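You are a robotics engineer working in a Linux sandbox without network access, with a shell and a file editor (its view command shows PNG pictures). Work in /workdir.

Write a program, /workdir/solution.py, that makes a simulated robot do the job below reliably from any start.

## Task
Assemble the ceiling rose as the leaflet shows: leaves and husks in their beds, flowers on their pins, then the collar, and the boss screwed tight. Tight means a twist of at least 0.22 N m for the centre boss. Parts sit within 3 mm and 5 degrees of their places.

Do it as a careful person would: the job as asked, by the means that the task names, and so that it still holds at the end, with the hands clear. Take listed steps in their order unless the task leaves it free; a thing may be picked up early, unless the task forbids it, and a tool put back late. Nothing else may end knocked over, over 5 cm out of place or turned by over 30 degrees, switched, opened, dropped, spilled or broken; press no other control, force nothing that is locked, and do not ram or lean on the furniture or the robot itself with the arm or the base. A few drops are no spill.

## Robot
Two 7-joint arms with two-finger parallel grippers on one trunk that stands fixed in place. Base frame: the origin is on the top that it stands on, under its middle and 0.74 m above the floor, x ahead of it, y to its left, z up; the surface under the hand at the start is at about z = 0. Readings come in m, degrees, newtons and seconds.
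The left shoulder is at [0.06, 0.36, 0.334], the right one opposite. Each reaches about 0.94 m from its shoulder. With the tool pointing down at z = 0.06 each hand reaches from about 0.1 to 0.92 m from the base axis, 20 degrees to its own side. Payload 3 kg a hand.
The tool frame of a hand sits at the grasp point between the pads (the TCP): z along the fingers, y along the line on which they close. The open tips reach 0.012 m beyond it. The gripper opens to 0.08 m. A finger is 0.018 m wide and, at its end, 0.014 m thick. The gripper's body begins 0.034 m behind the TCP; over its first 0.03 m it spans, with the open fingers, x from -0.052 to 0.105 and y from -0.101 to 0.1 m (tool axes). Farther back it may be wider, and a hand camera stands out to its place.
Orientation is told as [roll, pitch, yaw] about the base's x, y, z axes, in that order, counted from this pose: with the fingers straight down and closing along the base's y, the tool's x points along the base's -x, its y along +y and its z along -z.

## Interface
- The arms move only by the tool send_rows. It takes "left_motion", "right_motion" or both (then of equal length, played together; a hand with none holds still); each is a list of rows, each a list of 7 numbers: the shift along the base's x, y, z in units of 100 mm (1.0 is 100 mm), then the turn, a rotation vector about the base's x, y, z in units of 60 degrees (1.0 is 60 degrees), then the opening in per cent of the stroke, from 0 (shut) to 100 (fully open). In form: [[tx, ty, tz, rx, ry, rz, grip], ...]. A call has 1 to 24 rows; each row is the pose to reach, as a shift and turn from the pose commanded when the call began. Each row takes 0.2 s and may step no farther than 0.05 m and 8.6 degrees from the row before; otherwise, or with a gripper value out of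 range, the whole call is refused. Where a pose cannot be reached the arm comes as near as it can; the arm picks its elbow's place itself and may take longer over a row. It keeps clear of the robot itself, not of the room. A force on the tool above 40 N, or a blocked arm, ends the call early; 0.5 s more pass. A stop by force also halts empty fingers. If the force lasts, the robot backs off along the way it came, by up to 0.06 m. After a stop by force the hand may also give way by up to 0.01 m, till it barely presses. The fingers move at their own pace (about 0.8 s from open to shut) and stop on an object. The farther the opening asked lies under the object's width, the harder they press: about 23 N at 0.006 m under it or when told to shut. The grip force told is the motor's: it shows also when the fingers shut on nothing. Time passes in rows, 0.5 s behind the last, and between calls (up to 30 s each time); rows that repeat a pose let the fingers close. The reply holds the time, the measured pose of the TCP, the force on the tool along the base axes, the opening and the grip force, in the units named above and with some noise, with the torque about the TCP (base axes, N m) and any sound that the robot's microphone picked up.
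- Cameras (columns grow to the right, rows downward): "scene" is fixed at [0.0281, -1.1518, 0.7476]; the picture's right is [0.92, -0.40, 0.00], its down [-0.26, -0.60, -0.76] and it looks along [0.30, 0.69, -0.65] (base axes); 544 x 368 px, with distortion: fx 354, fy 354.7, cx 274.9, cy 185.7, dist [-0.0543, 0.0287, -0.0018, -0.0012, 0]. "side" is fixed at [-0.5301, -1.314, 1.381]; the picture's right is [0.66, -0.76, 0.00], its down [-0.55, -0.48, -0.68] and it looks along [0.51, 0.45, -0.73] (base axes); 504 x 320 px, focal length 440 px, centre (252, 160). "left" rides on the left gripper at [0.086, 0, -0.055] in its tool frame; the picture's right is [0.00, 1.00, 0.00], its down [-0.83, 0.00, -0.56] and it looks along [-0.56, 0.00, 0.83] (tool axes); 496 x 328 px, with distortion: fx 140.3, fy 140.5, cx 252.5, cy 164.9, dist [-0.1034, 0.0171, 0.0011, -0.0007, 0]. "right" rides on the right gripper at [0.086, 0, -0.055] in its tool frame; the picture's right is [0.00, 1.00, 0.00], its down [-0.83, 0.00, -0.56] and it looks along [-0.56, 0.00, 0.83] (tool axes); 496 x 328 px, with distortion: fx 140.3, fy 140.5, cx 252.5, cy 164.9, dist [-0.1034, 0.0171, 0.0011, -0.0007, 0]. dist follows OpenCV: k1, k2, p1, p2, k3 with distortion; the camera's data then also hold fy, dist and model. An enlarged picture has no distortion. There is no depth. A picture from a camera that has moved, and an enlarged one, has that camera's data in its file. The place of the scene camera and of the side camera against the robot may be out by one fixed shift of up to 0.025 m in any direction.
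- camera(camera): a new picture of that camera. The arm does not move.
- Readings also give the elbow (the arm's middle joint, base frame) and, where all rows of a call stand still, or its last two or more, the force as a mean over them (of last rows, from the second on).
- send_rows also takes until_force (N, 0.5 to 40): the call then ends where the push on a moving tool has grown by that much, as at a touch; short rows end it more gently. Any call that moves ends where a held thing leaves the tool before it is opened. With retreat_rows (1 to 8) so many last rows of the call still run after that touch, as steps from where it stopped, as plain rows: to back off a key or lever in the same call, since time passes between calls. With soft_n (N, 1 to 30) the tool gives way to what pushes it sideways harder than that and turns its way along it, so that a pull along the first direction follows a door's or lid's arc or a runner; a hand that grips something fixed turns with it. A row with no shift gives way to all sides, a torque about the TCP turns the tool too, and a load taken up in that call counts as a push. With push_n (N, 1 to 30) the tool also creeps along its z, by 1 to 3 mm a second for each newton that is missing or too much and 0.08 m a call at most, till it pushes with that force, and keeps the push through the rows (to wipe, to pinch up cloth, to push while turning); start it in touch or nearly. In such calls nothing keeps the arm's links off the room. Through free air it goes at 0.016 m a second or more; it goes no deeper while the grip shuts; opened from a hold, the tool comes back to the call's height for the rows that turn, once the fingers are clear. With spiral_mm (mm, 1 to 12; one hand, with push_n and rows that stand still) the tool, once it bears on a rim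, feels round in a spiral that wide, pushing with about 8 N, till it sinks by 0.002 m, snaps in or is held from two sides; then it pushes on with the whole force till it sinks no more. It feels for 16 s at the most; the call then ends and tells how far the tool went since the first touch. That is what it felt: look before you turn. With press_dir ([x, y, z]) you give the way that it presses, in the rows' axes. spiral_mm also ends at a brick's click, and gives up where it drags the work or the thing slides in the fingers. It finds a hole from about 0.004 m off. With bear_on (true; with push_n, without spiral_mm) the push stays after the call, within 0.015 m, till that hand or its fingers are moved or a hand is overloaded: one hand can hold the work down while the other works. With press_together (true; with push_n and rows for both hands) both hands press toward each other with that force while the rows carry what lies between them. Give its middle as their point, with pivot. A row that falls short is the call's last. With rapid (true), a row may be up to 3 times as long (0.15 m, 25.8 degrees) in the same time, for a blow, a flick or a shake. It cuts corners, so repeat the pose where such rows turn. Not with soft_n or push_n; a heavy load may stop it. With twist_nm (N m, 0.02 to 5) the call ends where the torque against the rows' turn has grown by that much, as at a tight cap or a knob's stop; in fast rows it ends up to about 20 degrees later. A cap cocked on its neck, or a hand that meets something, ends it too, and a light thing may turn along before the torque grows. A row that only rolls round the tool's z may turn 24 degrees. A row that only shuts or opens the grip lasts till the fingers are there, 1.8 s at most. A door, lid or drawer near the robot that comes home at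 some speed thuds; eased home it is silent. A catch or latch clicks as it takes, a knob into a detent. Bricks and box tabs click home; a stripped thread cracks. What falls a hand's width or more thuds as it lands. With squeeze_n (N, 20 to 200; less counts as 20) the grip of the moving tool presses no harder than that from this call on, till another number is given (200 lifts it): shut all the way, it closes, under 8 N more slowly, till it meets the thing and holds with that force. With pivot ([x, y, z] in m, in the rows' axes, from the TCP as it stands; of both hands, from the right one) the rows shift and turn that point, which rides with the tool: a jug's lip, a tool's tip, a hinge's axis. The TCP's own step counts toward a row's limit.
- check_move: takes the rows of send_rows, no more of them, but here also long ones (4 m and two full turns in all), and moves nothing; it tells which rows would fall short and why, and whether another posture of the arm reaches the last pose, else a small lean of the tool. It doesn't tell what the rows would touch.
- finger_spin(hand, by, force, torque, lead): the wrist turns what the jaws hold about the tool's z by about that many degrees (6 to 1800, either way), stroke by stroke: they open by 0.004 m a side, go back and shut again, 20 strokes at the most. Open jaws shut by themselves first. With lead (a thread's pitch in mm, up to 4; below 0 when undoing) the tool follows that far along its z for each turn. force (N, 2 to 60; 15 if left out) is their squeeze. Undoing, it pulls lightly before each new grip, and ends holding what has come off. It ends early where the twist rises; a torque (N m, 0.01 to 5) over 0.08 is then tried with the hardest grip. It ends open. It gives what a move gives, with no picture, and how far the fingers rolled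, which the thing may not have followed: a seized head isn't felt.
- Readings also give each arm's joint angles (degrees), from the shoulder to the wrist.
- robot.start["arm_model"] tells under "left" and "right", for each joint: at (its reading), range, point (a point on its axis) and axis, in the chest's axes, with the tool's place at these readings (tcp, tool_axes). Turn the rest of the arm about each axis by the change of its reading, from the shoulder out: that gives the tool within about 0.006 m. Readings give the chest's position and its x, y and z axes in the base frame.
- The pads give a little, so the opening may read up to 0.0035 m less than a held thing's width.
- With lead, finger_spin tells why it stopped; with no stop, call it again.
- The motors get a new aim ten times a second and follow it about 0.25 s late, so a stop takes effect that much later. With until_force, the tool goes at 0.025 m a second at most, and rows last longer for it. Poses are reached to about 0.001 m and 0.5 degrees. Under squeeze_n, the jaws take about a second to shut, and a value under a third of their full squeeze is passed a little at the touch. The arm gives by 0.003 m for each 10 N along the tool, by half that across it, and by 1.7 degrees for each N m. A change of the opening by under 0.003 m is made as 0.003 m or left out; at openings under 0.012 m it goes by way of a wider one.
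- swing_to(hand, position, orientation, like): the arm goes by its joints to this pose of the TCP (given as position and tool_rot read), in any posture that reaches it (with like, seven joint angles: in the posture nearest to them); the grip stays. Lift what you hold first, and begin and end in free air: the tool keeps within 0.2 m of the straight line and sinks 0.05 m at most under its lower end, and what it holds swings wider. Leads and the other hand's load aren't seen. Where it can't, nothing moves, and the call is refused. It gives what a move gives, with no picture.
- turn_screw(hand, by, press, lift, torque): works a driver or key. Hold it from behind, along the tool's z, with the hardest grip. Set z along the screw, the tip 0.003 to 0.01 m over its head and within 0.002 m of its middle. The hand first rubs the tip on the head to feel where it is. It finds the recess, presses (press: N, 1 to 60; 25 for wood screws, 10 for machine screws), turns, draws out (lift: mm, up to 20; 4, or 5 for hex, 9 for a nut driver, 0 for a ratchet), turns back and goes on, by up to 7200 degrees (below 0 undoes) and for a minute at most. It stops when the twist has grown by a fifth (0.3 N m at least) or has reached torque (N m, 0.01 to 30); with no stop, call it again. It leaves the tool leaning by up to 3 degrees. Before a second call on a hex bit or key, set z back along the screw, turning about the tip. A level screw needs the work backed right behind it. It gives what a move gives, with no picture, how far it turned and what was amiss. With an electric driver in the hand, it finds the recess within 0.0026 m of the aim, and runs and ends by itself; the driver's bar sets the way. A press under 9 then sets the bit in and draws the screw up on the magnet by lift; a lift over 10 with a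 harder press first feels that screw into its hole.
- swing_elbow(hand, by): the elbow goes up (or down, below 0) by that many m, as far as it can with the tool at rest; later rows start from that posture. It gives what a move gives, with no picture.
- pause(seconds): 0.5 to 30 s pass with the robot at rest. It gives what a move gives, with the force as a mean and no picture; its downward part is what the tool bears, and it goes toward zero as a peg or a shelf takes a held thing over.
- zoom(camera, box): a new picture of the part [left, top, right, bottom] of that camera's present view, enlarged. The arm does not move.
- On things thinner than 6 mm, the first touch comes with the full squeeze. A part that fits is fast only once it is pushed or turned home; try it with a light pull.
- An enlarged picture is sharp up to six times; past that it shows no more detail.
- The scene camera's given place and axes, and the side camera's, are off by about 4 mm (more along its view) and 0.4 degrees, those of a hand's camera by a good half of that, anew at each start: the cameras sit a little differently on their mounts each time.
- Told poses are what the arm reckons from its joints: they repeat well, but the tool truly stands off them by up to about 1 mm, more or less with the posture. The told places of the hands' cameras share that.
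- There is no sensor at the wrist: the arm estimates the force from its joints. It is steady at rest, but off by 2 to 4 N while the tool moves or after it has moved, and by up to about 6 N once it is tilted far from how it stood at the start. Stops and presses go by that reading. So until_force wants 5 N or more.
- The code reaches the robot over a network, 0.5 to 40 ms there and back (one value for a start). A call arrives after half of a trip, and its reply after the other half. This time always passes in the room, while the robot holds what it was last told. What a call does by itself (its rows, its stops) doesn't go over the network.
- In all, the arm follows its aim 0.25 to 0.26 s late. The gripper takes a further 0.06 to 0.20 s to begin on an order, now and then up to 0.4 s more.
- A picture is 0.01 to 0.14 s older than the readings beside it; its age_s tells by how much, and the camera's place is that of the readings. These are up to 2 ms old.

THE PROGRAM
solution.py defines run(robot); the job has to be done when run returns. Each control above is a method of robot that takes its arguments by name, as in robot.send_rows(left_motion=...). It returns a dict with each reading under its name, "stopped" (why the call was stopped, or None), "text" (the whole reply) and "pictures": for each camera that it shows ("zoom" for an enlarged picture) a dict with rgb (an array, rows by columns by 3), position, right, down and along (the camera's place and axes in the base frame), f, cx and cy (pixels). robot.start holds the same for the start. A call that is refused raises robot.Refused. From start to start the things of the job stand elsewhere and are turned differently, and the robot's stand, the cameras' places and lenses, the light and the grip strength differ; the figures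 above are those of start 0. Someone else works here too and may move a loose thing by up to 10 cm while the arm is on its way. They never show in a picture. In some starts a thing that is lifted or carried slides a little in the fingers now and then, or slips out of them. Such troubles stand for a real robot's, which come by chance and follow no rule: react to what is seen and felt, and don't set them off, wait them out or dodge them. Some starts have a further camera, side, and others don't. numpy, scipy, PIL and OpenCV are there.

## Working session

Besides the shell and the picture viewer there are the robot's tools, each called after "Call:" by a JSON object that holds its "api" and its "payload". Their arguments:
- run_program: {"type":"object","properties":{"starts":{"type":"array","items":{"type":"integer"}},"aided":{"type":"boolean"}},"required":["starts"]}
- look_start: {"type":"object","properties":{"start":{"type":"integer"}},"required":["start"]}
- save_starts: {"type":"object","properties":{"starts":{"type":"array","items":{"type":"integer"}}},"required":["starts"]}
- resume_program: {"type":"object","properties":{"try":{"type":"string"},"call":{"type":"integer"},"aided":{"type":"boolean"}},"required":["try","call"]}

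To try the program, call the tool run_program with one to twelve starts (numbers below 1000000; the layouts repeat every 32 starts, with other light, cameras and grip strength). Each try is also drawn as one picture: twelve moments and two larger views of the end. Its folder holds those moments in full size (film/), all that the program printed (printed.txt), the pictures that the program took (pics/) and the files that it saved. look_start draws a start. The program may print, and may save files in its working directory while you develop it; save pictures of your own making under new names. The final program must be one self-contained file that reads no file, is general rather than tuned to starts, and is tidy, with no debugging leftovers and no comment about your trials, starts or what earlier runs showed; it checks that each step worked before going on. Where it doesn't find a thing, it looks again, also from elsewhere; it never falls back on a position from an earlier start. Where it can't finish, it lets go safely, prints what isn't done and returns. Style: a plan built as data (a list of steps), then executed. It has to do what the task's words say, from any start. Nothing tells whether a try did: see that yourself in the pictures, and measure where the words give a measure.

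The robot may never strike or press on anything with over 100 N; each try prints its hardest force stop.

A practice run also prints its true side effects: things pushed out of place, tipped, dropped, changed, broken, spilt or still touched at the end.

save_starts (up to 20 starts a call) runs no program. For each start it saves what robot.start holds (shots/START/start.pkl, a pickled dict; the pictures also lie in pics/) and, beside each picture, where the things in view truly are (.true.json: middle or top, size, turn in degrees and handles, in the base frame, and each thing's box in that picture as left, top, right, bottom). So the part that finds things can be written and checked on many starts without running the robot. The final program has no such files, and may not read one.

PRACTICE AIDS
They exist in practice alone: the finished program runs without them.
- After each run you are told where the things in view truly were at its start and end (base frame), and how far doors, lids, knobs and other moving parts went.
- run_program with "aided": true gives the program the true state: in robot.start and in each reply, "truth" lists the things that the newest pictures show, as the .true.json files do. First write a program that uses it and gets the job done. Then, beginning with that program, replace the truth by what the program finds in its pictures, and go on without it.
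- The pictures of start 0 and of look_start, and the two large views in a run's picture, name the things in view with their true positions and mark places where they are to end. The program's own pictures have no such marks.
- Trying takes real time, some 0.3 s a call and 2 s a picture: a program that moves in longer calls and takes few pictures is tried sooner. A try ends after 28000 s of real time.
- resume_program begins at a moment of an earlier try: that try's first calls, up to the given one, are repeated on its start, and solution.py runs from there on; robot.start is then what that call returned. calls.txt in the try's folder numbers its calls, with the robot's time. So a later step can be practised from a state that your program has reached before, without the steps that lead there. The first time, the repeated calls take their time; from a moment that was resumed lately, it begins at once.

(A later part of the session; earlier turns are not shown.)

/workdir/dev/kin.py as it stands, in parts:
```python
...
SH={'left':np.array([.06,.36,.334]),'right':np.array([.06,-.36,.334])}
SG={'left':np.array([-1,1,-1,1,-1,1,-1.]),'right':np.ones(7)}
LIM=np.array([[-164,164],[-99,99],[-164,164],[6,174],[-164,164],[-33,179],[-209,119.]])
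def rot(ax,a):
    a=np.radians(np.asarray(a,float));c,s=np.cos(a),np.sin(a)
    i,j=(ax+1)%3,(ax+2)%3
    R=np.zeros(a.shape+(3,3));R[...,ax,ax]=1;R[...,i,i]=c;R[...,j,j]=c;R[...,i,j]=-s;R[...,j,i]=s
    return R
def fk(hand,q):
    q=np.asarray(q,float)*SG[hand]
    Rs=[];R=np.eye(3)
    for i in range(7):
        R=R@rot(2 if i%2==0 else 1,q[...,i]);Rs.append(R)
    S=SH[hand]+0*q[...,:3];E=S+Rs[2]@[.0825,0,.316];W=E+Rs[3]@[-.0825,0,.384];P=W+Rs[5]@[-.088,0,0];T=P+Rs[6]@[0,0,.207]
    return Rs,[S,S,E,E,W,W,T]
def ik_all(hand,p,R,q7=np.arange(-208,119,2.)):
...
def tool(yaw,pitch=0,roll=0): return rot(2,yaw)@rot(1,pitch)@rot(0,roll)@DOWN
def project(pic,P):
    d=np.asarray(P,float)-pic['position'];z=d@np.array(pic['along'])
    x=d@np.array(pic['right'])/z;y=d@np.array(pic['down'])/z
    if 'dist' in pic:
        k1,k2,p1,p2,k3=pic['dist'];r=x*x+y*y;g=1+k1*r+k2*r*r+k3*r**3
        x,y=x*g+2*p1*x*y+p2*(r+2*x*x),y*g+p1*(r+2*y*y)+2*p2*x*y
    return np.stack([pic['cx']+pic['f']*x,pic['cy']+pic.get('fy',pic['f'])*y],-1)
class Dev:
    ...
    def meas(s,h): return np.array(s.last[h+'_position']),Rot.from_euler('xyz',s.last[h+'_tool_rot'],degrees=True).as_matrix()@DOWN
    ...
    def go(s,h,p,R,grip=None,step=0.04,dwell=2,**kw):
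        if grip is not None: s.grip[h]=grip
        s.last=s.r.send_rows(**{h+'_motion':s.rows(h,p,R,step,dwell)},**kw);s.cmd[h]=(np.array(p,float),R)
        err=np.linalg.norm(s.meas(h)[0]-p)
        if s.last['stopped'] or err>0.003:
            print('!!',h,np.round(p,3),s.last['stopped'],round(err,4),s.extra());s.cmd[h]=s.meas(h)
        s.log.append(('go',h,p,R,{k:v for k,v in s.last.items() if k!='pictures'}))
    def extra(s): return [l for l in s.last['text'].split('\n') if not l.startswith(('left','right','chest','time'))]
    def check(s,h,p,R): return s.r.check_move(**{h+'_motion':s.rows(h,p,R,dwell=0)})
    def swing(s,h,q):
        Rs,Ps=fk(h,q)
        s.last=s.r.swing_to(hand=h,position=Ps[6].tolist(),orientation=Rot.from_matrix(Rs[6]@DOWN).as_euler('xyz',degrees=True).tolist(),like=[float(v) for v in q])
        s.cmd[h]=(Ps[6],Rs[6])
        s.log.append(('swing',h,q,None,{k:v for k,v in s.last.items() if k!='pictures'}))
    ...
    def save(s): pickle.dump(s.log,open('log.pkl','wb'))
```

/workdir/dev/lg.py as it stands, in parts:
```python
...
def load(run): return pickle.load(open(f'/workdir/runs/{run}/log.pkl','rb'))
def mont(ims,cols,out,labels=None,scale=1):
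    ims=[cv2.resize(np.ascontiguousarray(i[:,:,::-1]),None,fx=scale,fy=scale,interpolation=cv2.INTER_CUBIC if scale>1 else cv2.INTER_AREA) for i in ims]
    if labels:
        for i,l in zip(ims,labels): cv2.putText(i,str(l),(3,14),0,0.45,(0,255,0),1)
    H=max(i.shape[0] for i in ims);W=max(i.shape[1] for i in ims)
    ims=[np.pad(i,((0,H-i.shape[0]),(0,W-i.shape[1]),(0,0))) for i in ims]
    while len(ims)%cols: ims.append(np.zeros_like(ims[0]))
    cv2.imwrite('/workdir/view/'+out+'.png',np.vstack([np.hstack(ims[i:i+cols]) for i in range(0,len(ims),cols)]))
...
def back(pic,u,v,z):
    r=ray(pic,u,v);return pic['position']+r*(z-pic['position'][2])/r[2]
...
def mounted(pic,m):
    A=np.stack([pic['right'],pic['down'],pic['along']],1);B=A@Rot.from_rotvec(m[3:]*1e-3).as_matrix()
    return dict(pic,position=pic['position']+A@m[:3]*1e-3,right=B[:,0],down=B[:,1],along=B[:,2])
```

```bash
cd /workdir && cat > dev/ba.py <<'E'
import sys;sys.path.insert(0,'/workdir/dev')
from lg import *
from scipy.optimize import least_squares
np.set_printoptions(suppress=True,precision=2,linewidth=150)
def ortho(pic,c,z,half,res,yaw=0):
    g=np.arange(-half,half,res);X,Y=np.meshgrid(g,-g)
    P=np.stack([X,Y,0*X],-1)@rot(2,yaw).T+[c[0],c[1],z]
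    uv=project(pic,P).astype(np.float32);uv[(P-pic['position'])@pic['along']<0.01]=-99
    return cv2.remap(pic['rgb'],uv[...,0],uv[...,1],cv2.INTER_CUBIC),P,uv
def table_matches(a,b,c,res=0.0004,half=0.16):
    out=[];ims=[]
    for p in (a,b):
        im,P,uv=ortho(p,c,0,half,res);g=np.log(im.astype(np.float32).sum(2)+10)
        ok=(uv[...,0]>2)&(uv[...,0]<493)&(uv[...,1]>2)&(uv[...,1]<321)
        ims.append((cv2.GaussianBlur(g,(0,0),1.5)-cv2.GaussianBlur(g,(0,0),7),ok,uv))
    n=len(P);w=24;s=18
    for i in range(w+s,n-w-s,20):
        for j in range(w+s,n-w-s,20):
            if not(ims[0][1][i-w-s:i+w+s,j-w-s:j+w+s].all() and ims[1][1][i-w-s:i+w+s,j-w-s:j+w+s].all()): continue
            t=ims[0][0][i-w:i+w+1,j-w:j+w+1]
            if t.min()<-0.06: continue
            r=cv2.matchTemplate(ims[1][0][i-w-s:i+w+s+1,j-w-s:j+w+s+1],t,cv2.TM_CCOEFF_NORMED)
            y,x=np.unravel_index(r.argmax(),r.shape)
            if r.max()>0.75 and 0<y<2*s and 0<x<2*s and t.max()>0.04:
                dx=(r[y,x-1]-r[y,x+1])/2/(r[y,x-1]+r[y,x+1]-2*r[y,x]);dy=(r[y-1,x]-r[y+1,x])/2/(r[y-1,x]+r[y+1,x]-2*r[y,x])
                out.append((project(a,P[i,j]),project(b,P[i,j]+np.array([x-s+dx,-(y-s+dy),0])*res)))
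    return out
if __name__=='__main__':
    L=load('005_start26');Z=[e[3] for e in L if e[0]=='zoom']
    for groups in ([(range(27,32),[.482,-.259]),(range(32,37),[.415,-.532]),(range(37,42),[.531,-.504]),(range(42,47),[.594,-.399])],[(range(47,54),[.416,.375])]):
        M=[]
        for g,c in groups:
            for a in g:
                for b in g:
                    if a<b:
                        m=table_matches(Z[a],Z[b],c)
                        if m: M.append((a,b,np.array(m)))
        print([(a,b,len(m)) for a,b,m in M])
        def f(x):
            r=[]
            for a,b,m in M:
                A,B=mounted(Z[a],x[:6]),mounted(Z[b],x[:6])
                for p,q in m: r+=list((back(A,*p,x[6]*1e-3)-back(B,*q,x[6]*1e-3))[:2]*1e3)
            return np.r_[r,x[:3]/20,x[3:6]/30,x[6]]
        s=least_squares(f,np.zeros(7),loss='soft_l1',f_scale=0.3);print(s.x,np.median(abs(s.fun)),np.median(abs(f(np.zeros(7)))))
E
python3 dev/ba.py
```

```text
[(29, 31, 1), (34, 36, 1), (37, 39, 5), (38, 39, 2), (38, 41, 5), (39, 40, 2), (39, 41, 11), (40, 41, 1), (42, 43, 3), (42, 44, 1), (42, 46, 1), (43, 44, 5), (43, 45, 4), (43, 46, 4), (44, 46, 2), (45, 46, 7)]
[ 1.92  1.31  1.81  1.65 -3.97  1.68 -0.01] 0.16832914315412228 0.970188912634895
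[(48, 49, 22), (48, 50, 19), (48, 51, 6), (48, 52, 16), (48, 53, 1), (49, 50, 24), (49, 53, 1), (50, 51, 2), (50, 52, 13), (50, 53, 13), (51, 52, 17), (52, 53, 28)]
[-0.35  2.75  0.05  0.04  4.42  0.35 -0.03] 0.18976255064817593 2.7244783879102896
```

```bash
cd /workdir && cat > dev/platefit.py <<'E'
from ba import *
from scipy.ndimage import map_coordinates
L=load('005_start26');Z0=[e[3] for e in L if e[0]=='zoom']
m0=np.array([1.92,1.31,1.81,1.65,-3.97,1.68]);Z=[mounted(z,m0) for z in Z0]
C=np.array([.355,-.065,0]);Rl=rot(2,-90);Rh=rot(2,-60)
print('tip',(tri([(Z[10],221,17),(Z[18],188,1077-972)])-C)@Rl*1e3)
print('corner',(tri([(Z[10],170,120),(Z[18],93,1212-972)])-C)@Rl*1e3)
p=(tri([(Z[11],211,253),(Z[16],860-496,928-648)])-C)@Rl*1e3;print('inner',p);zr=p[2]/1e3
A=np.array([(back(Z[i],u,v,zr)-C)@Rl*1e3 for i,u,v in [(11,211,253),(11,277,253),(10,166,244),(10,316,244),(10,170,120),(10,308,120),(10,221,17),(10,254,17)]])
B=np.array([(back(Z[12],u,v,zr)-C)@Rh*1e3 for u,v in [(265,257),(306,232),(164,147),(249,87),(133,78),(192,33)]])
def sym(A): return np.stack([(A[::2,0]+A[1::2,0])/2,(A[::2,1]-A[1::2,1])/2],1)
print(A,B)
def offset(P,d):
    e=np.roll(P,-1,0)-P;e/=np.linalg.norm(e,axis=1)[:,None];n=np.stack([e[:,1],-e[:,0]],1);m=n+np.roll(n,1,0)
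    return P+d*m/(m*n).sum(1)[:,None]
g0=np.r_[sym(A).ravel(),sym(B).ravel(),zr*1e3,zr*1e3-4,1.6]
def edges(g):
    P=[];T=[];N=[];top=[]
    for half,h0,a0 in ((g[:8].reshape(4,2),g0[:8].reshape(4,2),0),(g[8:14].reshape(3,2),g0[8:14].reshape(3,2),30)):
        out=np.r_[half*[1,-1],half[::-1]];o0=np.r_[h0*[1,-1],h0[::-1]]
        for poly,sg in ((out,1),(offset(out,-g[16]),-1)):
            for i in range(len(poly)):
                a,b=poly[i],poly[(i+1)%len(poly)];n=int(np.linalg.norm(o0[i]-o0[(i+1)%len(poly)])/5)+2;e=(b-a)/np.linalg.norm(b-a)
                for t in np.linspace(.25,.75,n):
                    for z in (14,15):
                        P.append(rot(2,a0)@np.r_[a+t*(b-a),g[z]]);T.append(rot(2,a0)@np.r_[e,0]);N.append(rot(2,a0)@[sg*e[1],-sg*e[0],0]);top.append(z==14)
    Rk=rot(2,np.arange(6)*60.)
    f=lambda X:np.einsum('kij,nj->kni',Rk,np.array(X)).reshape(-1,3)
    return f(P)*1e-3,f(T),f(N),np.tile(top,6)
views=list(range(4,27));poses={}
vid={i:poses.setdefault(tuple(Z0[i]['position'].round(2)),len(poses)) for i in views}
x=np.r_[g0,m0,0,0,0,np.zeros(3*len(poses))]
def world(x,P): return P@rot(2,-90+x[25]).T+C+[x[23]*1e-3,x[24]*1e-3,0]
def cam(x,i):
    p=mounted(Z0[i],x[17:23]);p['position']=p['position']+x[26+3*vid[i]:29+3*vid[i]]*1e-3;return p
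G={i:cv2.GaussianBlur(Z0[i]['rgb'][...,:2].astype(np.float32).sum(2),(0,0),.6) for i in views}
for it,rng in enumerate((.7,.6,.5,.4,.3,.3)):
    P,T,N,top=edges(x[:17]);obs=[]
    for i in views:
        c=cam(x,i);W=world(x,P);uv=project(c,W);t=project(c,world(x,P+T*1e-3))-uv;t/=np.linalg.norm(t,axis=1)[:,None];n=t[:,::-1]*[1,-1]
        v=c['position']-W;dist=np.linalg.norm(v,axis=1);face=(v*(world(x,P+N)-W)).sum(1)/dist
        pm=c['f']/dist*1e-3
        ok=(uv>8).all(1)&(uv<[488,316]).all(1)&(face*4*pm>5)&(pm>2.5)
        idx=np.where(ok)[0]
        if len(idx)==0: continue
        s=np.linspace(-1,1,41)[None]*(rng*pm[idx,None]+.5)
        def smp(s): q=uv[idx,None]+s[...,None]*n[idx,None];return map_coordinates(G[i],[q[...,1],q[...,0]],order=3)
        gr=abs(smp(s+.5)-smp(s-.5));k=gr.argmax(1);good=(k>0)&(k<40)&(gr.max(1)>6)
        d=s[np.arange(len(k)),k];obs.append((i,idx[good],(uv[idx]+d[:,None]*n[idx])[good],n[idx][good]/pm[idx][good,None]))
    cache={}
    def f(y):
        key=y[:17].tobytes()
        if key not in cache: cache[key]=edges(y[:17])[0]
        W=world(y,cache[key])
        return np.concatenate([((project(cam(y,i),W[idx])-q)*n).sum(1) for i,idx,q,n in obs]+[(y[17:23]-m0)*.2,y[26:]*1])
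    s=least_squares(f,x,loss='soft_l1',f_scale=.1,max_nfev=8);x=s.x
    print(len(s.fun),np.median(abs(s.fun)))
print(x[:17]);print(x[17:26]);print(x[26:])
g=x
for half in (g[:8].reshape(4,2),g[8:14].reshape(3,2)): print(offset(np.r_[half*[1,-1],half[::-1]],-g[16])[:len(half)].tolist())
pickle.dump(({i:cam(x,i) for i in views},x),open('/workdir/dev/plate_cams.pkl','wb'))
ims=[]
for i in (10,16,18,21):
    im=Z0[i]['rgb'].copy()
    for u,v in project(cam(x,i),world(x,P)):
        if 0<u<495 and 0<v<323: im[int(round(v)),int(round(u))]=(0,255,255)
    ims.append(im)
mont(ims,2,'a',scale=1.3)
E
cd dev; time python3 platefit.py
```

```text
tip [138.14   4.45  25.65]
corner [121.52  18.08  24.74]
inner [26.34 10.23 27.02]
[[ 26.33   9.9   27.02]
 [ 26.25 -11.02  27.02]
 [ 96.13  21.5   27.02]
 [ 95.93 -21.87  27.02]
 [120.95  17.69  27.02]
 [120.78 -17.72  27.02]
 [137.62   3.93  27.02]
 [137.58  -3.81  27.02]] [[ 56.83   6.32  27.02]
 [ 56.44  -5.98  27.02]
 [ 87.57  11.37  27.02]
 [ 86.79 -12.57  27.02]
 [100.7    8.06  27.02]
 [100.2   -8.21  27.02]]
412 0.2002549775260402
542 0.1514097663945519
610 0.12111800617036955
609 0.09982902868759425
604 0.10323237508389169
644 0.09208191009207653
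[ 25.57  10.88  96.77  22.63 121.64  18.48 139.07   3.3   56.99   6.88  87.81  13.03 101.85   8.54  25.31  20.21   1.43]
[ 1.89  0.93  1.62  5.92 -1.97  1.62 -0.37  0.14 -0.08]
[-0.01  0.06  0.04  0.65 -0.06 -0.01 -0.46  0.06 -0.11  0.69 -0.86  0.1  -0.05  0.02 -0.   -0.04  0.02 -0.02]
[[27.00596031507872, -9.670348746201547], [96.76500565377903, -21.18008459399652], [121.00322041784099, -17.134073484925278], [137.63419376276002, -2.649897448100976]]
[[58.42382757031086, -5.707337972569909], [87.72765104588647, -11.54973956030268], [100.4200224325808, -7.49545847718375]]
real	0m9.106s
user	0m12.393s
sys	0m0.122s
```

View /workdir/view/a.png

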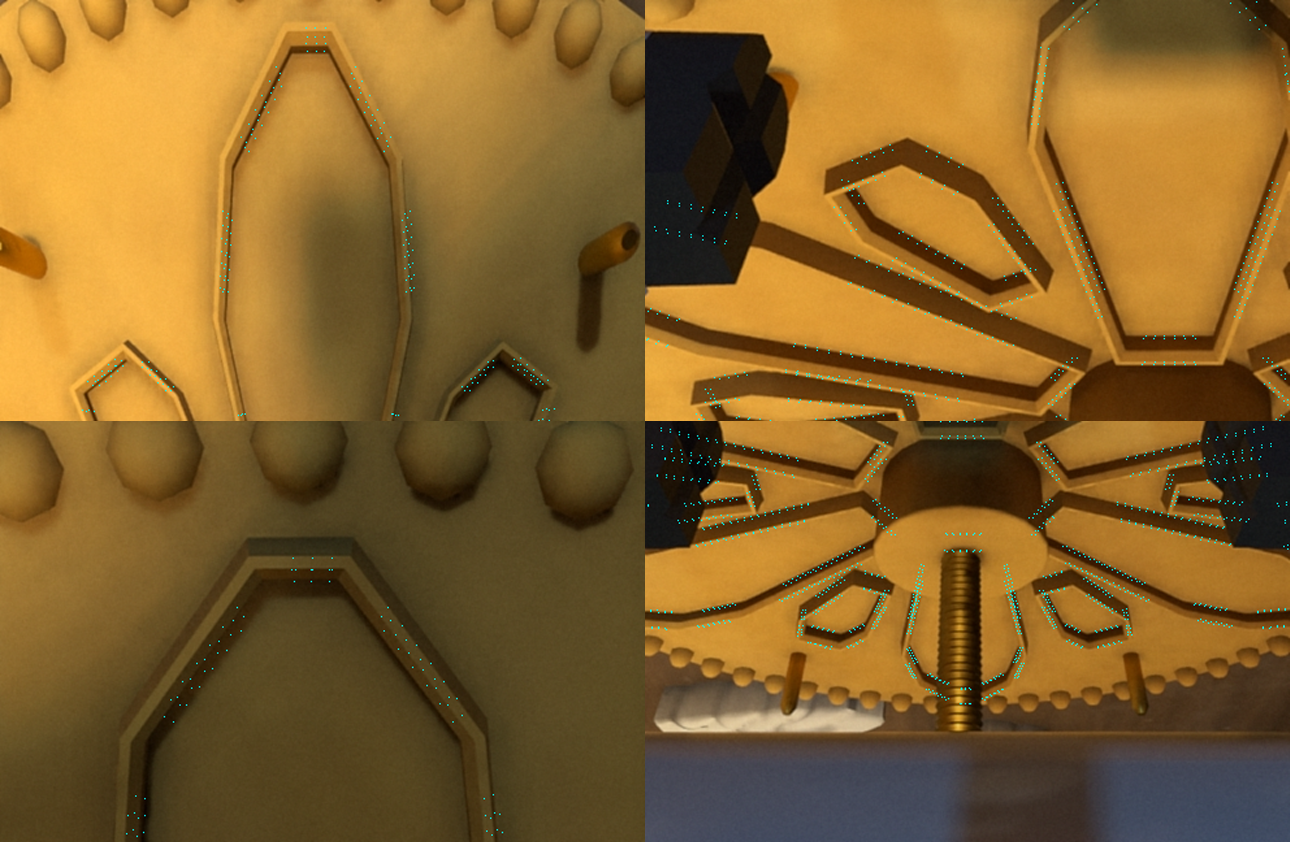

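```bash
cd /workdir/dev && sed -i 's/zr=p\[2\]\/1e3/zr=0.0245/; s/zr\*1e3,zr\*1e3-4,1.6/zr*1e3,zr*1e3-4.5,1.6/' platefit.py && python3 - <<'E'
s=open('platefit.py').read()
s=s.replace("gr=abs(smp(s+.5)-smp(s-.5));","up=np.sign(((project(c,W+[0,0,1e-3])-uv)*n).sum(1))*np.where(top,1,-1);gr=(smp(s+.5)-smp(s-.5))*up[idx,None];")
s=s.replace("(.7,.6,.5,.4,.3,.3)","(1.5,1.2,1,.8,.6,.5,.4,.4)").replace("face*4*pm>5","face*4*pm>3.5")
open('platefit.py','w').write(s)
E
python3 platefit.py | tail -14
```

```text
 [100.68  -7.65  24.5 ]]
1310 0.3909254940481344
1444 0.41576140809480433
1492 0.3699070153983358
1455 0.26587811342148715
1437 0.20402291868020245
1347 0.1588841126100482
1285 0.13838328167974126
1263 0.13560685436067468
[ 26.4   11.85  97.59  23.68 120.61  20.24 140.4    4.71  55.91   7.44  88.1   13.99 102.94   9.41  22.67  17.46   3.64]
[ 1.65 -1.48  1.36 -0.45 -3.35  1.46  0.26  0.13  0.02]
[ 0.01 -0.11  0.1   0.03 -0.08  0.49 -0.29  1.26 -3.42 -0.47  0.44 -1.94  0.11 -0.06 -0.09  0.15 -0.01  0.61]
[[30.03733017332986, -8.759531235063871], [97.61692930579406, -19.993998758235257], [119.11589697366206, -16.779845065037602], [136.75956788325846, -2.9393369020420277]]
[[59.548162275022314, -4.46136875143581], [87.91312111229578, -10.234357503179723], [99.29533104546829, -6.723798336989065]]
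```

```bash
cd /workdir/dev && python3 - <<'E'
s=open('platefit.py').read()
s=s.replace("        s=np.linspace(-1,1,41)","""        up=np.sign(((project(c,W+[0,0,1e-3])-uv)*n).sum(1))*np.where(top,1,-1)
        B_=cv2.GaussianBlur(np.log(G[i]+10),(0,0),1.5);gy,gx=np.gradient(B_);sh=np.mgrid[-14:15,-14:15].reshape(2,-1).T
        q=np.clip(np.round(uv[idx][None]+sh[:,None]).astype(int),0,[495,323])
        sc=np.tanh(50*(gx[q[...,1],q[...,0]]*n[idx,0]+gy[q[...,1],q[...,0]]*n[idx,1])*up[idx]).mean(1)
        uv=uv+sh[sc.argmax()]
        if it in(0,7): print(i,vid[i],sh[sc.argmax()],round(sc.max(),2),end='; ')
        s=np.linspace(-1,1,41)""")
s=s.replace("(1.5,1.2,1,.8,.6,.5,.4,.4)","(.8,.8,.8,.7,.6,.5,.4,.4)").replace('y[26:]*1]','y[26:]*.3]')
open('platefit.py','w').write(s)
E
python3 platefit.py | tail -14
```

```text
 [100.68  -7.65  24.5 ]]
6 0 [1 0] 0.99; 7 0 [3 3] 1.0; 11 1 [ 0 -1] 0.99; 12 1 [-1  0] 1.0; 14 2 [-3  5] 0.89; 15 2 [-2  5] 0.67; 16 2 [-2  7] 0.8; 17 2 [-2  6] 0.81; 18 3 [ 4 -5] 0.88; 19 3 [14 11] 0.87; 20 3 [0 3] 0.82; 21 4 [-1  3] 0.72; 24 5 [ 0 -2] 0.97; 25 5 [1 0] 1.0; 1046 0.3376273199033429
1297 0.3268381087334727
1448 0.2321612858214667
1485 0.20600041604486408
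1418 0.19924636983847335
1300 0.15755075088447162
1097 0.08455932628199683
6 0 [ 1 -1] 1.0; 7 0 [4 3] 1.0; 11 1 [ 0 -1] 0.98; 12 1 [0 1] 1.0; 14 2 [1 0] 0.97; 15 2 [2 0] 0.73; 16 2 [-1 -1] 0.81; 17 2 [ 0 -1] 0.74; 18 3 [-2 -3] 0.89; 19 3 [-1 -1] 0.93; 20 3 [-1  0] 0.9; 21 4 [1 1] 0.63; 24 5 [ 0 -1] 0.98; 25 5 [-2 -3] 0.99; 1090 0.07614198298882496
[ 25.67  11.82  96.18  23.51 118.22  20.08 137.94   4.52  54.79   7.41  86.74  13.81 101.14   9.4   26.75  21.74   3.76]
[ 1.81  0.67  1.16 -1.14 -3.44  1.9   0.36  0.04 -0.05]
[-0.34 -0.36  0.53  0.06 -0.64  0.87 -0.11  3.82 -2.64 -0.13  1.66 -1.44  0.64  0.08  0.07  0.58 -0.18  0.74]
[[29.43832592592852, -8.628985749110104], [96.1964061788633, -19.697712502154584], [116.66248978845067, -16.508859449860637], [134.1796988167352, -2.6920672003236943]]
[[58.5550458295999, -4.3220804512045605], [86.54628744596671, -9.935348739507738], [97.37561135427646, -6.617652482661458]]
```

```bash
cd /workdir/dev && python3 - <<'E'
s=open('platefit.py').read()
s=s.replace("zr*1e3-4.5,1.6]","zr*1e3-4.5,1.6]\nEX=[0,0]")
s=s.replace("def edges(g):","def edges(g,ex):")
s=s.replace("for poly,sg in ((out,1),(offset(out,-g[16]),-1)):","for poly,sg,e2 in ((out,1,ex[0]),(offset(out,-g[16]),-1,ex[1])):")
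s=s.replace("np.r_[a+t*(b-a),g[z]]","np.r_[a+t*(b-a)+(z==15)*e2*sg*np.array([e[1],-e[0]]),g[z]]").replace("[sg*e[1],-sg*e[0],0]","[sg*e[1],-sg*e[0],e2/5]")
s=s.replace("np.zeros(3*len(poses))]","np.zeros(3*len(poses)),0,1.5]").replace("edges(x[:17])","edges(x[:17],x[-2:])").replace("key=y[:17].tobytes()","key=y[:17].tobytes()+y[-2:].tobytes()").replace("edges(y[:17])","edges(y[:17],y[-2:])").replace("y[26:]*.3","y[26:-2]*2")
open('platefit.py','w').write(s)
E
python3 platefit.py | tail -8; python3 - <<'E'
from lg import *
L=load('005_start26');Z=[e[3] for e in L if e[0]=='zoom']
def g(im): return np.clip(im*(200./np.percentile(im,99)),0,255).astype(np.uint8)
mont([g(Z[18]['rgb'][70:190,140:320]),g(Z[12]['rgb'][20:140,110:290]),g(Z[20]['rgb'][100:220,160:340]),g(Z[16]['rgb'][100:220,130:310])],2,'b',scale=3)
E
```

```text
1617 0.10466854133924691
1490 0.09636240614316338
5 0 [ 0 -5] 0.94; 6 0 [1 0] 0.93; 7 0 [ 1 -1] 0.89; 8 0 [-1  1] 1.0; 10 1 [-2 -5] 0.93; 11 1 [-2  1] 0.85; 12 1 [-3 -1] 0.78; 13 1 [-8 -5] 0.97; 14 2 [1 0] 0.95; 15 2 [-1 -1] 0.7; 16 2 [0 1] 0.88; 17 2 [0 0] 0.83; 18 3 [-1  1] 0.82; 19 3 [1 0] 0.97; 20 3 [0 0] 0.86; 21 4 [2 1] 0.68; 23 5 [-2 -4] 0.88; 24 5 [1 1] 0.78; 25 5 [-3 -1] 0.76; 26 5 [-7 -4] 0.98; 1501 0.096081299449659
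[ 25.87  10.57  96.19  22.04 121.69  17.58 138.05   4.66  55.42   6.29  86.93  12.72 101.06   8.26  25.55  21.68   2.55]
[ 1.32  2.29  2.19  8.59 -1.17  2.03  0.51  0.06 -0.08]
[-0.02  0.01  0.39  0.01  0.1  -0.15 -0.05  0.    0.05  0.02 -0.14  0.08  0.27  0.   -0.04 -0.02 -0.01 -0.29  1.02  1.08]
[[28.42074652818672, -8.39775342415653], [96.17367299299295, -19.45579948383933], [120.61941976380892, -15.177732249747532], [135.49885768892062, -3.428264768953727]]
[[57.96846517576659, -4.208858966769425], [86.7941449798334, -10.092566466442861], [98.51068143855125, -6.389111319257896]]
```

View /workdir/view/b.png

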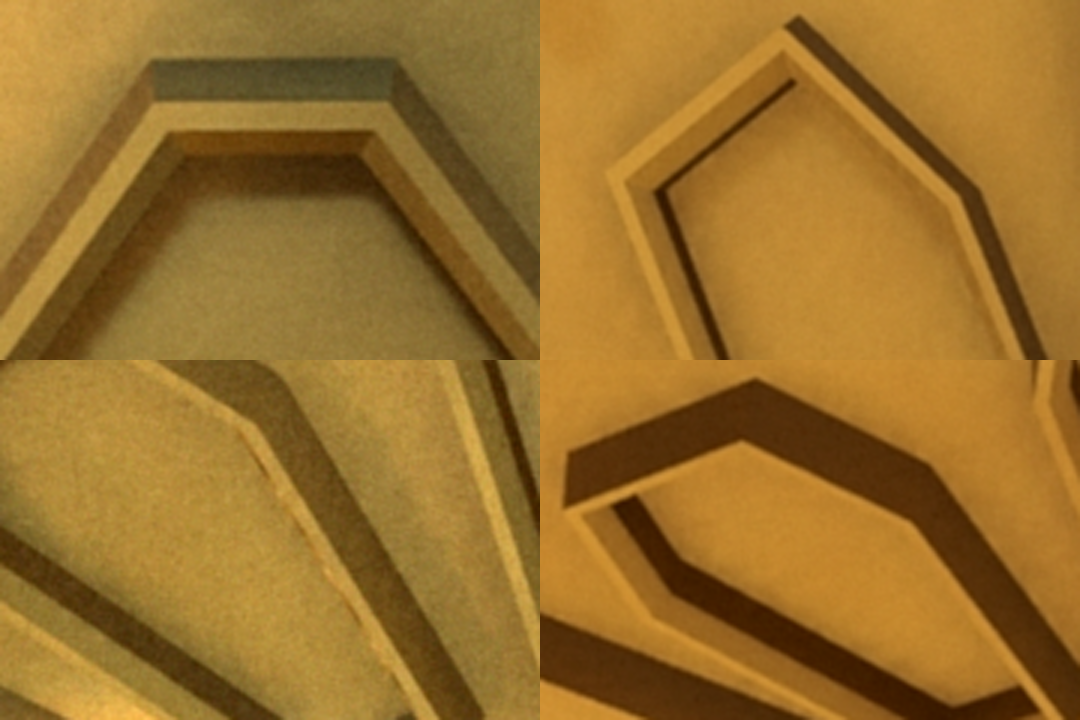

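```bash
cd /workdir/dev && python3 - <<'E'
s=open('platefit.py').read()
s=s.replace("zr*1e3-4.5,1.6]","zr*1e3-5,2.3]").replace("zr=0.0245","zr=0.025")
s=s.replace("np.r_[a+t*(b-a)+(z==15)*e2*sg*np.array([e[1],-e[0]]),g[z]]","np.r_[a+t*(b-a),g[z]-(z==14)*(sg<0)*e2]").replace("e2/5]","0]").replace(",0,1.5]",",0,2]").replace("face*4*pm>3.5","face*3*pm>3")
open('platefit.py','w').write(s)
E
python3 platefit.py | tail -7
```

```text
6 0 [-1  0] 1.0; 7 0 [4 3] 1.0; 11 1 [0 0] 1.0; 12 1 [-2 -2] 1.0; 14 2 [0 0] 0.97; 15 2 [1 1] 0.65; 16 2 [1 0] 0.85; 17 2 [1 0] 0.72; 18 3 [-3  1] 0.9; 19 3 [2 0] 0.93; 20 3 [1 0] 0.94; 21 4 [3 0] 0.64; 24 5 [ 0 -1] 0.99; 25 5 [ 0 -1] 1.0; 1172 0.07603761575878307
[ 24.97  11.15  96.41  22.97 121.23  18.85 139.17   4.6   56.03   7.25  87.3   13.62 102.04   8.96  26.5   21.03   2.93]
[ 1.51  1.73  2.06  6.83 -2.54  1.1   0.4   0.1   0.02]
[        0.02        -0.03         0.06        -0.01         0.06         0.02        -0.08         0.09        -0.04        -0.07        -0.04
         0.1          0.18        -0.05        -0.3          0.03         0.01        -0.02 -35767963.84         2.54]
[[27.90434590734239, -8.664133416793746], [96.40991493158928, -19.99755155780152], [120.00034849204631, -16.082311966162912], [136.2378623952822, -3.1808995471318715]]
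[[58.96172218575974, -4.856307847570298], [87.13978025175875, -10.589297196373304], [99.10573857172707, -6.805996584398358]]
```

```bash
cd /workdir && cat > dev/exp2.py <<'E'
def run(robot):
    np.set_printoptions(suppress=True,precision=1,linewidth=160)
    d=Dev(robot);h='right'
    def best(p,R,near=None,sel=None):
        Q=ik_all(h,np.array(p),R)
        if sel: Q=Q[sel(Q)]
        m=np.minimum(Q-LIM[:,0],LIM[:,1]-Q).min(1);Q=Q[m>3]
        if not len(Q): return None
        return Q[np.argmin(np.linalg.norm(Q-(d.q(h) if near is None else near),axis=1))]
    def sw(q,tag):
        if q is None: print(tag,'no ik');return False
        t=d.last['time_s'];q0=d.q(h)
        try: d.swing(h,q)
        except robot.Refused as e: print(tag,q,'REFUSED',e);return False
        print(tag,q,'got',d.q(h)-q,'err',(d.meas(h)[0]-d.cmd[h][0])*1e3,'dt',round(d.last['time_s']-t,1),'maxdq',abs(q-q0).max().round(),d.last['stopped'],d.extra());return True
    def lin(dz):
        q0=d.q(h);p,R=d.cmd[h];print('  check',d.check(h,p+[0,0,dz],R)['text']);d.go(h,p+[0,0,dz],R,step=.02)
        print('  lin',dz,'dq',d.q(h)-q0,'pred',None if best(p+[0,0,dz],R,q0) is None else best(p+[0,0,dz],R,q0)-q0,'err',(d.meas(h)[0]-d.cmd[h][0])*1e3)
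    try:
        d.go('left',[.45,.35,.35],tool(0))
        p=[.35,-.55,.2]
        for q3 in (0,40,-60):
            sw(best(p,tool(0),[-33-q3,0,q3,140,0,40,-33]),'swivel');lin(-.06);lin(.06)
        for yaw in (90,160,-90,-140): sw(best(p,tool(yaw),[-33,0,0,140,0,40,-33-yaw]),'yaw')
        sw(best(p,tool(0),[-33,0,0,140,0,40,-33]),'back')
        a=-68
        for r,z,yaw,pitch in ((.3,.08,0,0),(.25,.08,0,0),(.2,.08,180,0),(.15,.08,180,0),(.11,.02,180,0),(.11,.02,180,-15),(.15,.02,0,45),(.11,.02,0,50)):
            P=SH[h]*[1,1,0]+rot(2,a)[:,0]*r+[0,0,z];R=tool(a+yaw,pitch)
            p0,R0=d.cmd[h];rv=Rot.from_matrix(R@R0.T).as_rotvec(degrees=True)
            rep=robot.check_move(right_motion=[[*((P-p0)*10).tolist(),*(rv/60).tolist(),100]])
            print(r,z,yaw,pitch,rep)
        for r,z,yaw,pitch in ((.25,.1,180,0),(.2,.1,180,0),(.17,.1,180,0),(.15,.08,180,0),(.13,.08,180,0),(.11,.06,180,0),(.11,.06,180,-15),(.10,.06,180,-15),(.09,.06,180,-15),(.08,.06,180,-15)):
            P=SH[h]*[1,1,0]+rot(2,a)[:,0]*r+[0,0,z];R=tool(a+yaw,pitch)
            if sw(best(P,R,sel=(lambda Q:abs(Q[:,4])>130) if r<.19 else None),(r,z,yaw,pitch)):
                lin(-.02);lin(.02)
                if r in (.15,.11): d.cam('scene');d.cam('side')
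    finally:
        d.save()
E
cat dev/kin.py dev/exp2.py > solution.py
```

```text
(no output)
```

Call:
{"api": "run_program", "payload": {"starts": [29], "aided": true}}

```text
start 29: the program ran to its end; ended at 46 s after 45 calls; force stops 0; side effects: none; picture: runs/006_start29/film.png
truly, at the start (base frame, m): rose backplate middle [0.289, -0.219, 0.041], turned 0.0 degrees; long plaster leaf middle [0.225, 0.007, 0.01], turned 6.0 degrees; small plaster husk middle [0.294, -0.414, 0.011], turned -4.0 degrees; plaster flower middle [0.202, -0.615, 0.008], turned 119.0 degrees; long plaster leaf middle [0.205, 0.137, 0.01], turned 101.0 degrees; small plaster husk middle [0.246, -0.512, 0.011], turned -12.0 degrees; plaster flower middle [0.208, -0.425, 0.008], turned -177.0 degrees; long plaster leaf middle [0.348, 0.215, 0.01], turned -90.0 degrees; small plaster husk middle [0.445, -0.418, 0.011], turned -172.0 degrees; plaster flower middle [0.102, -0.463, 0.008], turned 87.0 degrees; long plaster leaf middle [0.434, 0.006, 0.01], turned -3.0 degrees; small plaster husk middle [0.492, -0.286, 0.011], turned 59.0 degrees; plaster flower middle [0.469, -0.485, 0.008], turned -62.0 degrees; long plaster leaf middle [0.555, 0.076, 0.01], turned -170.0 degrees; small plaster husk middle [0.463, -0.612, 0.011], turned -67.0 degrees; plaster flower middle [0.433, -0.72, 0.008], turned -86.0 degrees
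truly, at the end (base frame, m): rose backplate middle [0.289, -0.219, 0.041], turned 0.0 degrees; long plaster leaf middle [0.225, 0.007, 0.01], turned 6.0 degrees; small plaster husk middle [0.294, -0.414, 0.011], turned -4.0 degrees; plaster flower middle [0.202, -0.615, 0.008], turned 119.0 degrees; long plaster leaf middle [0.205, 0.137, 0.01], turned 101.0 degrees; small plaster husk middle [0.246, -0.512, 0.011], turned -12.0 degrees; plaster flower middle [0.208, -0.425, 0.008], turned -177.0 degrees; long plaster leaf middle [0.348, 0.215, 0.01], turned -90.0 degrees; small plaster husk middle [0.445, -0.418, 0.011], turned -172.0 degrees; plaster flower middle [0.102, -0.463, 0.008], turned 87.0 degrees; long plaster leaf middle [0.434, 0.006, 0.01], turned -3.0 degrees; small plaster husk middle [0.492, -0.286, 0.011], turned 59.0 degrees; plaster flower middle [0.469, -0.485, 0.008], turned -62.0 degrees; long plaster leaf middle [0.555, 0.076, 0.01], turned -170.0 degrees; small plaster husk middle [0.463, -0.612, 0.011], turned -67.0 degrees; plaster flower middle [0.433, -0.72, 0.008], turned -86.0 degrees
w': -62.0, 'tilt': 0, 'foot_top_z': [0.0, 0.015]}, {'name': 'long plaster leaf', 'centre': [0.555, 0.076, 0.01], 'size': [0.106, 0.038, 0.019], 'yaw': -170.0, 'tilt': 0, 'foot_top_z': [0.0, 0.019]}, {'name': 'small plaster husk', 'centre': [0.463, -0.612, 0.011], 'size': [0.038, 0.019, 0.022], 'yaw': -67.0, 'tilt': 0, 'foot_top_z': [0.0, 0.022]}, {'name': 'plaster flower', 'centre': [0.433, -0.72, 0.008], 'size': [0.033, 0.033, 0.015], 'yaw': -86.0, 'tilt': 0, 'foot_top_z': [0.0, 0.015]}], 'pictures': {}}
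(0.25, 0.1, 180, 0) [  -3.2   19.6  -77.5  156.9 -132.8  -26.5  -56. ] got [-0.1  0.1  0.1 -0.1 -0.1 -0.1  0.2] err [-0.2 -0.3 -0.1] dt 3.9 maxdq 132.0 None []
  check every row is in reach
  lin -0.02 dq [-10.1   0.3   9.5   1.1   6.1   3.4  -7. ] pred [-9.7  0.6  8.8  1.2  7.   3.1 -8.2] err [-0.3  0.5 -0.3]
  check every row is in reach
  lin 0.02 dq [ 9.9 -0.4 -9.2 -1.2 -6.3 -3.3  7.3] pred [10.2 -0.4 -9.6 -1.  -6.  -3.3  6.8] err [-0.1 -0.5 -0.1]
(0.2, 0.1, 180, 0) [  13.2   14.   -95.4  165.1 -138.3  -21.3  -54. ] got [ 0.1  0.1 -0.3  0.2  0.7 -0.  -0.9] err [ 0.2  0.1 -0.2] dt 1.2 maxdq 18.0 None []
  check every row is in reach
!! right [ 0.1 -0.5  0.1] stopped in row 3 (right hand): the arm was blocked (arm near the robot's body); the commanded pose is now the measured one 0.0092 ['stops so far: 1', "stopped in row 3 (right hand): the arm was blocked (arm near the robot's body); the commanded pose is now the measured one"]
  lin -0.02 dq [-10.2  -1.2   9.5   0.2   2.2   2.5  -3. ] pred [-16.7  -0.6  14.6   1.5   8.6   4.  -11.1] err [0. 0. 0.]
  check every row is in reach
  lin 0.02 dq [ 17.1   1.8 -15.8  -0.7  -5.   -4.5   6.6] pred [ 16.6   3.7 -16.2   0.1  -1.1  -5.5   1.9] err [-0.2  0.2 -0.1]
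(0.17, 0.1, 180, 0) [  29.1   12.9 -113.   170.2 -140.8  -19.   -54. ] REFUSED it found no way there; nothing moved
(0.15, 0.08, 180, 0) [  17.5    4.7  -98.4  170.8 -154.5  -10.9  -38. ] REFUSED it found no way there; nothing moved
(0.13, 0.08, 180, 0) no ik
(0.11, 0.06, 180, 0) no ik
(0.11, 0.06, 180, -15) [ -20.5   21.7  -63.   170.7 -132.3  -20.6  -64. ] REFUSED it found no way there; nothing moved
(0.1, 0.06, 180, -15) [ -26.6   18.5  -56.4  170.8 -139.7  -17.6  -56. ] REFUSED it found no way there; nothing moved
(0.09, 0.06, 180, -15) [ -34.3   15.9  -47.2  170.8 -148.   -15.3  -46. ] REFUSED it found no way there; nothing moved
(0.08, 0.06, 180, -15) [ -44.9   13.8  -33.3  170.8 -158.5  -13.3  -32. ] REFUSED it found no way there; nothing moved
```

```bash
cd /workdir; sed "s/'truth'.*//" runs/006_start29/printed.txt | grep -v "check every" | head -23 | cut -c1-520
```

```text
swivel [-34.8 -22.3   1.7 164.1   1.1  38.2 -34. ] got [ 0.8 -0.1 -0.8 -0.1 -0.4  0.1  0.3] err [ 0.1 -0.1  0.4] dt 1.2 maxdq 19.0 None []
  lin -0.06 dq [  0.2  11.5  -0.2   1.9  -0.4 -13.3   0.3] pred [ -1.4  11.5   1.6   1.8   0.4 -13.2  -0.3] err [0.  0.1 0.1]
  lin 0.06 dq [  0.3 -11.4  -0.4  -1.8  -0.1  13.2   0.1] pred [ -1.  -11.4   1.   -1.8   0.8  13.2  -0.6] err [ 0.3 -0.1  0.1]
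swivel [-57.9 -24.6  28.  163.6  17.8  39.8 -46. ] got [-1.4 -0.3  1.5 -0.   1.4  0.2 -1. ] err [ 0.   0.2 -0.3] dt 1.5 maxdq 28.0 None []
  lin -0.06 dq [ -2.3  12.3   2.7   1.9  -3.4 -14.    2.8] pred [ -2.8  12.4   3.2   1.9  -3.7 -14.1   3. ] err [ 0.  -0.2  0.5]
  lin 0.06 dq [  2.1 -12.5  -2.5  -1.9   3.5  14.1  -2.9] pred [  3.7 -12.   -4.2  -1.9   2.   13.8  -1.8] err [-0.4  0.2  0.2]
swivel [  2.4 -27.7 -40.4 163.  -26.7  42.  -14. ] got [ 0.2 -0.1 -0.2 -0.1  0.   0.3  0.2] err [-0.4  0.   0.2] dt 2.7 maxdq 70.0 None []
  lin -0.06 dq [  4.6  13.4  -5.6   2.    3.6 -15.1  -3.3] pred [  2.6  13.7  -3.3   2.2   4.7 -15.4  -4.2] err [-0.1  0.1 -0.6]
  lin 0.06 dq [ -5.1 -13.2   6.2  -1.9  -3.2  14.9   3. ] pred [ -4.8 -13.3   5.8  -1.9  -3.6  14.8   3.1] err [-0.4  0.1 -0.2]
yaw [ -34.8  -22.3    1.7  164.1    1.1   38.2 -124. ] got [-0.1  0.   0.2 -0.1  0.1  0.2  0.1] err [ 0.2 -0.3  0.3] dt 3.3 maxdq 110.0 None []
yaw [ -34.8  -22.3    1.7  164.1    1.1   38.2 -194. ] got [-0.1  0.   0.2  0.   0.2 -0.1 -0.2] err [ 0.4 -0.2  0.2] dt 2.3 maxdq 70.0 None []
yaw [-34.8 -22.3   1.7 164.1   1.1  38.2  56. ] got [-0.8  0.   1.   0.1  0.4 -0.2 -0.3] err [-0.3 -0.1 -0.5] dt 6.6 maxdq 250.0 None []
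yaw [-34.8 -22.3   1.7 164.1   1.1  38.2 106. ] got [-1.6  0.   1.9 -0.1  0.7  0.1 -0.6] err [-0.2 -0.1 -0.2] dt 1.9 maxdq 50.0 None []
back [-34.8 -22.3   1.7 164.1   1.1  38.2 -34. ] got [ 2.3  0.1 -2.4 -0.1 -1.6  0.1  1. ] err [ 0.1  0.3 -0.5] dt 4.0 maxdq 139.0 None []
0.3 0.08 0 0 {'stopped': None, 'text': 'every row is in reach', 'every row is in reach': '', 
0.25 0.08 0 0 {'stopped': None, 'text': 'every row is in reach', 'every row is in reach': '', 
0.2 0.08 180 0 {'stopped': None, 'text': 'right hand would fall short: row 1 (row 1: joint 2, 4 at its end (1 is at the shoulder); short by 0.116 m and 52.0 degrees; another posture of the arm reaches the last pose)', 'right hand would fall short': 'row 1 (row 1: joint 2, 4 at its end (1 is at the shoulder); short by 0.116 m and 52.0 degrees; another posture of the arm reaches the last pose)', 
0.15 0.08 180 0 {'stopped': None, 'text': 'right hand would fall short: row 1 (row 1: joint 4 at its end (1 is at the shoulder); short by 0.159 m and 66.0 degrees; no clear posture reaches the last pose from here; it does with the tool turned by [6.0, -14.0, 0.0] degrees about the base axes)', 'right hand would fall short': 'row 1 (row 1: joint 4 at its end (1 is at the shoulder); short by 0.159 m and 66.0 degrees; no clear posture reaches the last pose from here; it does with the tool turned by [6.0, -14.0, 0.0] d
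0.11 0.02 180 0 {'stopped': None, 'text': 'right hand would fall short: row 1 (row 1: joint 2, 4 at its end (1 is at the shoulder); short by 0.207 m and 72.0 degrees; no clear posture reaches the last pose from here)', 'right hand would fall short': 'row 1 (row 1: joint 2, 4 at its end (1 is at the shoulder); short by 0.207 m and 72.0 degrees; no clear posture reaches the last pose from here)', 
0.11 0.02 180 -15 {'stopped': None, 'text': 'right hand would fall short: row 1 (row 1: joint 4 at its end (1 is at the shoulder); short by 0.191 m and 67.0 degrees; no clear posture reaches the last pose from here; it does with the tool turned by [28.0, 11.0, 0.0] degrees about the base axes)', 'right hand would fall short': 'row 1 (row 1: joint 4 at its end (1 is at the shoulder); short by 0.191 m and 67.0 degrees; no clear posture reaches the last pose from here; it does with the tool turned by [28.0, 11.0, 0.0]
0.15 0.02 0 45 {'stopped': None, 'text': 'every row is in reach', 'every row is in reach': '', 
0.11 0.02 0 50 {'stopped': None, 'text': "right hand would fall short: row 1 (row 1: the arm would meet the robot's body; short by 0.023 m and 6.0 degrees; no clear posture reaches the last pose from here; it does with the tool turned by [7.0, 10.0, 8.0] degrees about the base axes)", 'right hand would fall short': "row 1 (row 1: the arm would meet the robot's body; short by 0.023 m and 6.0 degrees; no clear posture reaches the last pose from here; it does with the tool turned by [7.0, 10.0, 8.0] degrees about the 
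(0.25, 0.1, 180, 0) [  -3.2   19.6  -77.5  156.9 -132.8  -26.5  -56. ] got [-0.1  0.1  0.1 -0.1 -0.1 -0.1  0.2] err [-0.2 -0.3 -0.1] dt 3.9 maxdq 132.0 None []
```

```bash
cd /workdir/dev && cat > body.py <<'E'
from lg import *
# link, from, to, radius, n
CAPS=[(0,(0,0,-.19),(0,-.015,-.09),.058,3),(0,(0,-.03,-.04),(0,-.07,0),.06,2),
(1,(0,.02,0),(0,.07,0),.06,2),(1,(0,.04,.06),(0,0,.14),.06,2),(1,(0,0,.19),(0,0,.24),.057,2),
(2,(-.05,.025,-.04),(0,.055,0),.057,2),(3,(0,0,0),(0,-.055,0),.056,2),(3,(-.05,-.025,.04),(-.0825,0,.1),.057,2),
(4,(0,0,-.235),(0,.01,-.2),.056,2),(4,(0,.06,-.15),(0,.085,-.06),.036,3),(4,(0,.075,0),(0,.03,0),.053,2),
(5,(0,-.01,0),(-.045,0,0),.047,2),(5,(-.088,0,-.035),(-.088,0,.03),.049,3),(6,(0,0,-.135),(0,.05,-.13),.045,2),
(6,(0,-.078,-.058),(0,.078,-.058),.026,7),(6,(0,-.075,-.085),(0,.075,-.085),.031,6),(6,(.087,0,-.056),(.06,0,-.07),.02,2),(6,(-.036,0,-.066),(-.036,0,-.09),.022,2)]
def spheres(h,q):
    Rs,Ps=fk(h,q);out=[]
    m=np.array([1,SG[h][0],1])
    for l,a,b,r,n in CAPS:
        for c in np.linspace(a,b,n): out.append((Ps[l]+Rs[l]@(c*m),r))
    return out
if __name__=='__main__':
    ims=[]
    for s,c in ((2,'scene'),(12,'scene'),(19,'side'),(9,'side')):
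        d=pickle.load(open(f'../shots/{s}/start.pkl','rb'));pic=d['pictures'][c];im=cv2.resize((255*(pic['rgb']/255.)**.6).astype(np.uint8),None,fx=1.5,fy=1.5)
        for h in SH:
            for p,r in spheres(h,d[h+'_joint angles']):
                uv=project(pic,p)*1.5;z=(p-pic['position'])@pic['along'];cv2.circle(im,(int(uv[0]),int(uv[1])),int(1.5*pic['f']*r/z),(0,255,0),1)
        for z in np.arange(0,1.2,.1):
            uv=project(pic,[0,0,z])*1.5
            if abs(uv).max()<3000: cv2.circle(im,(int(uv[0]),int(uv[1])),2,(255,0,0),-1)
        ims.append(im)
    mont(ims,2,'a')
E
python3 body.py
```

```text
(no output)
```

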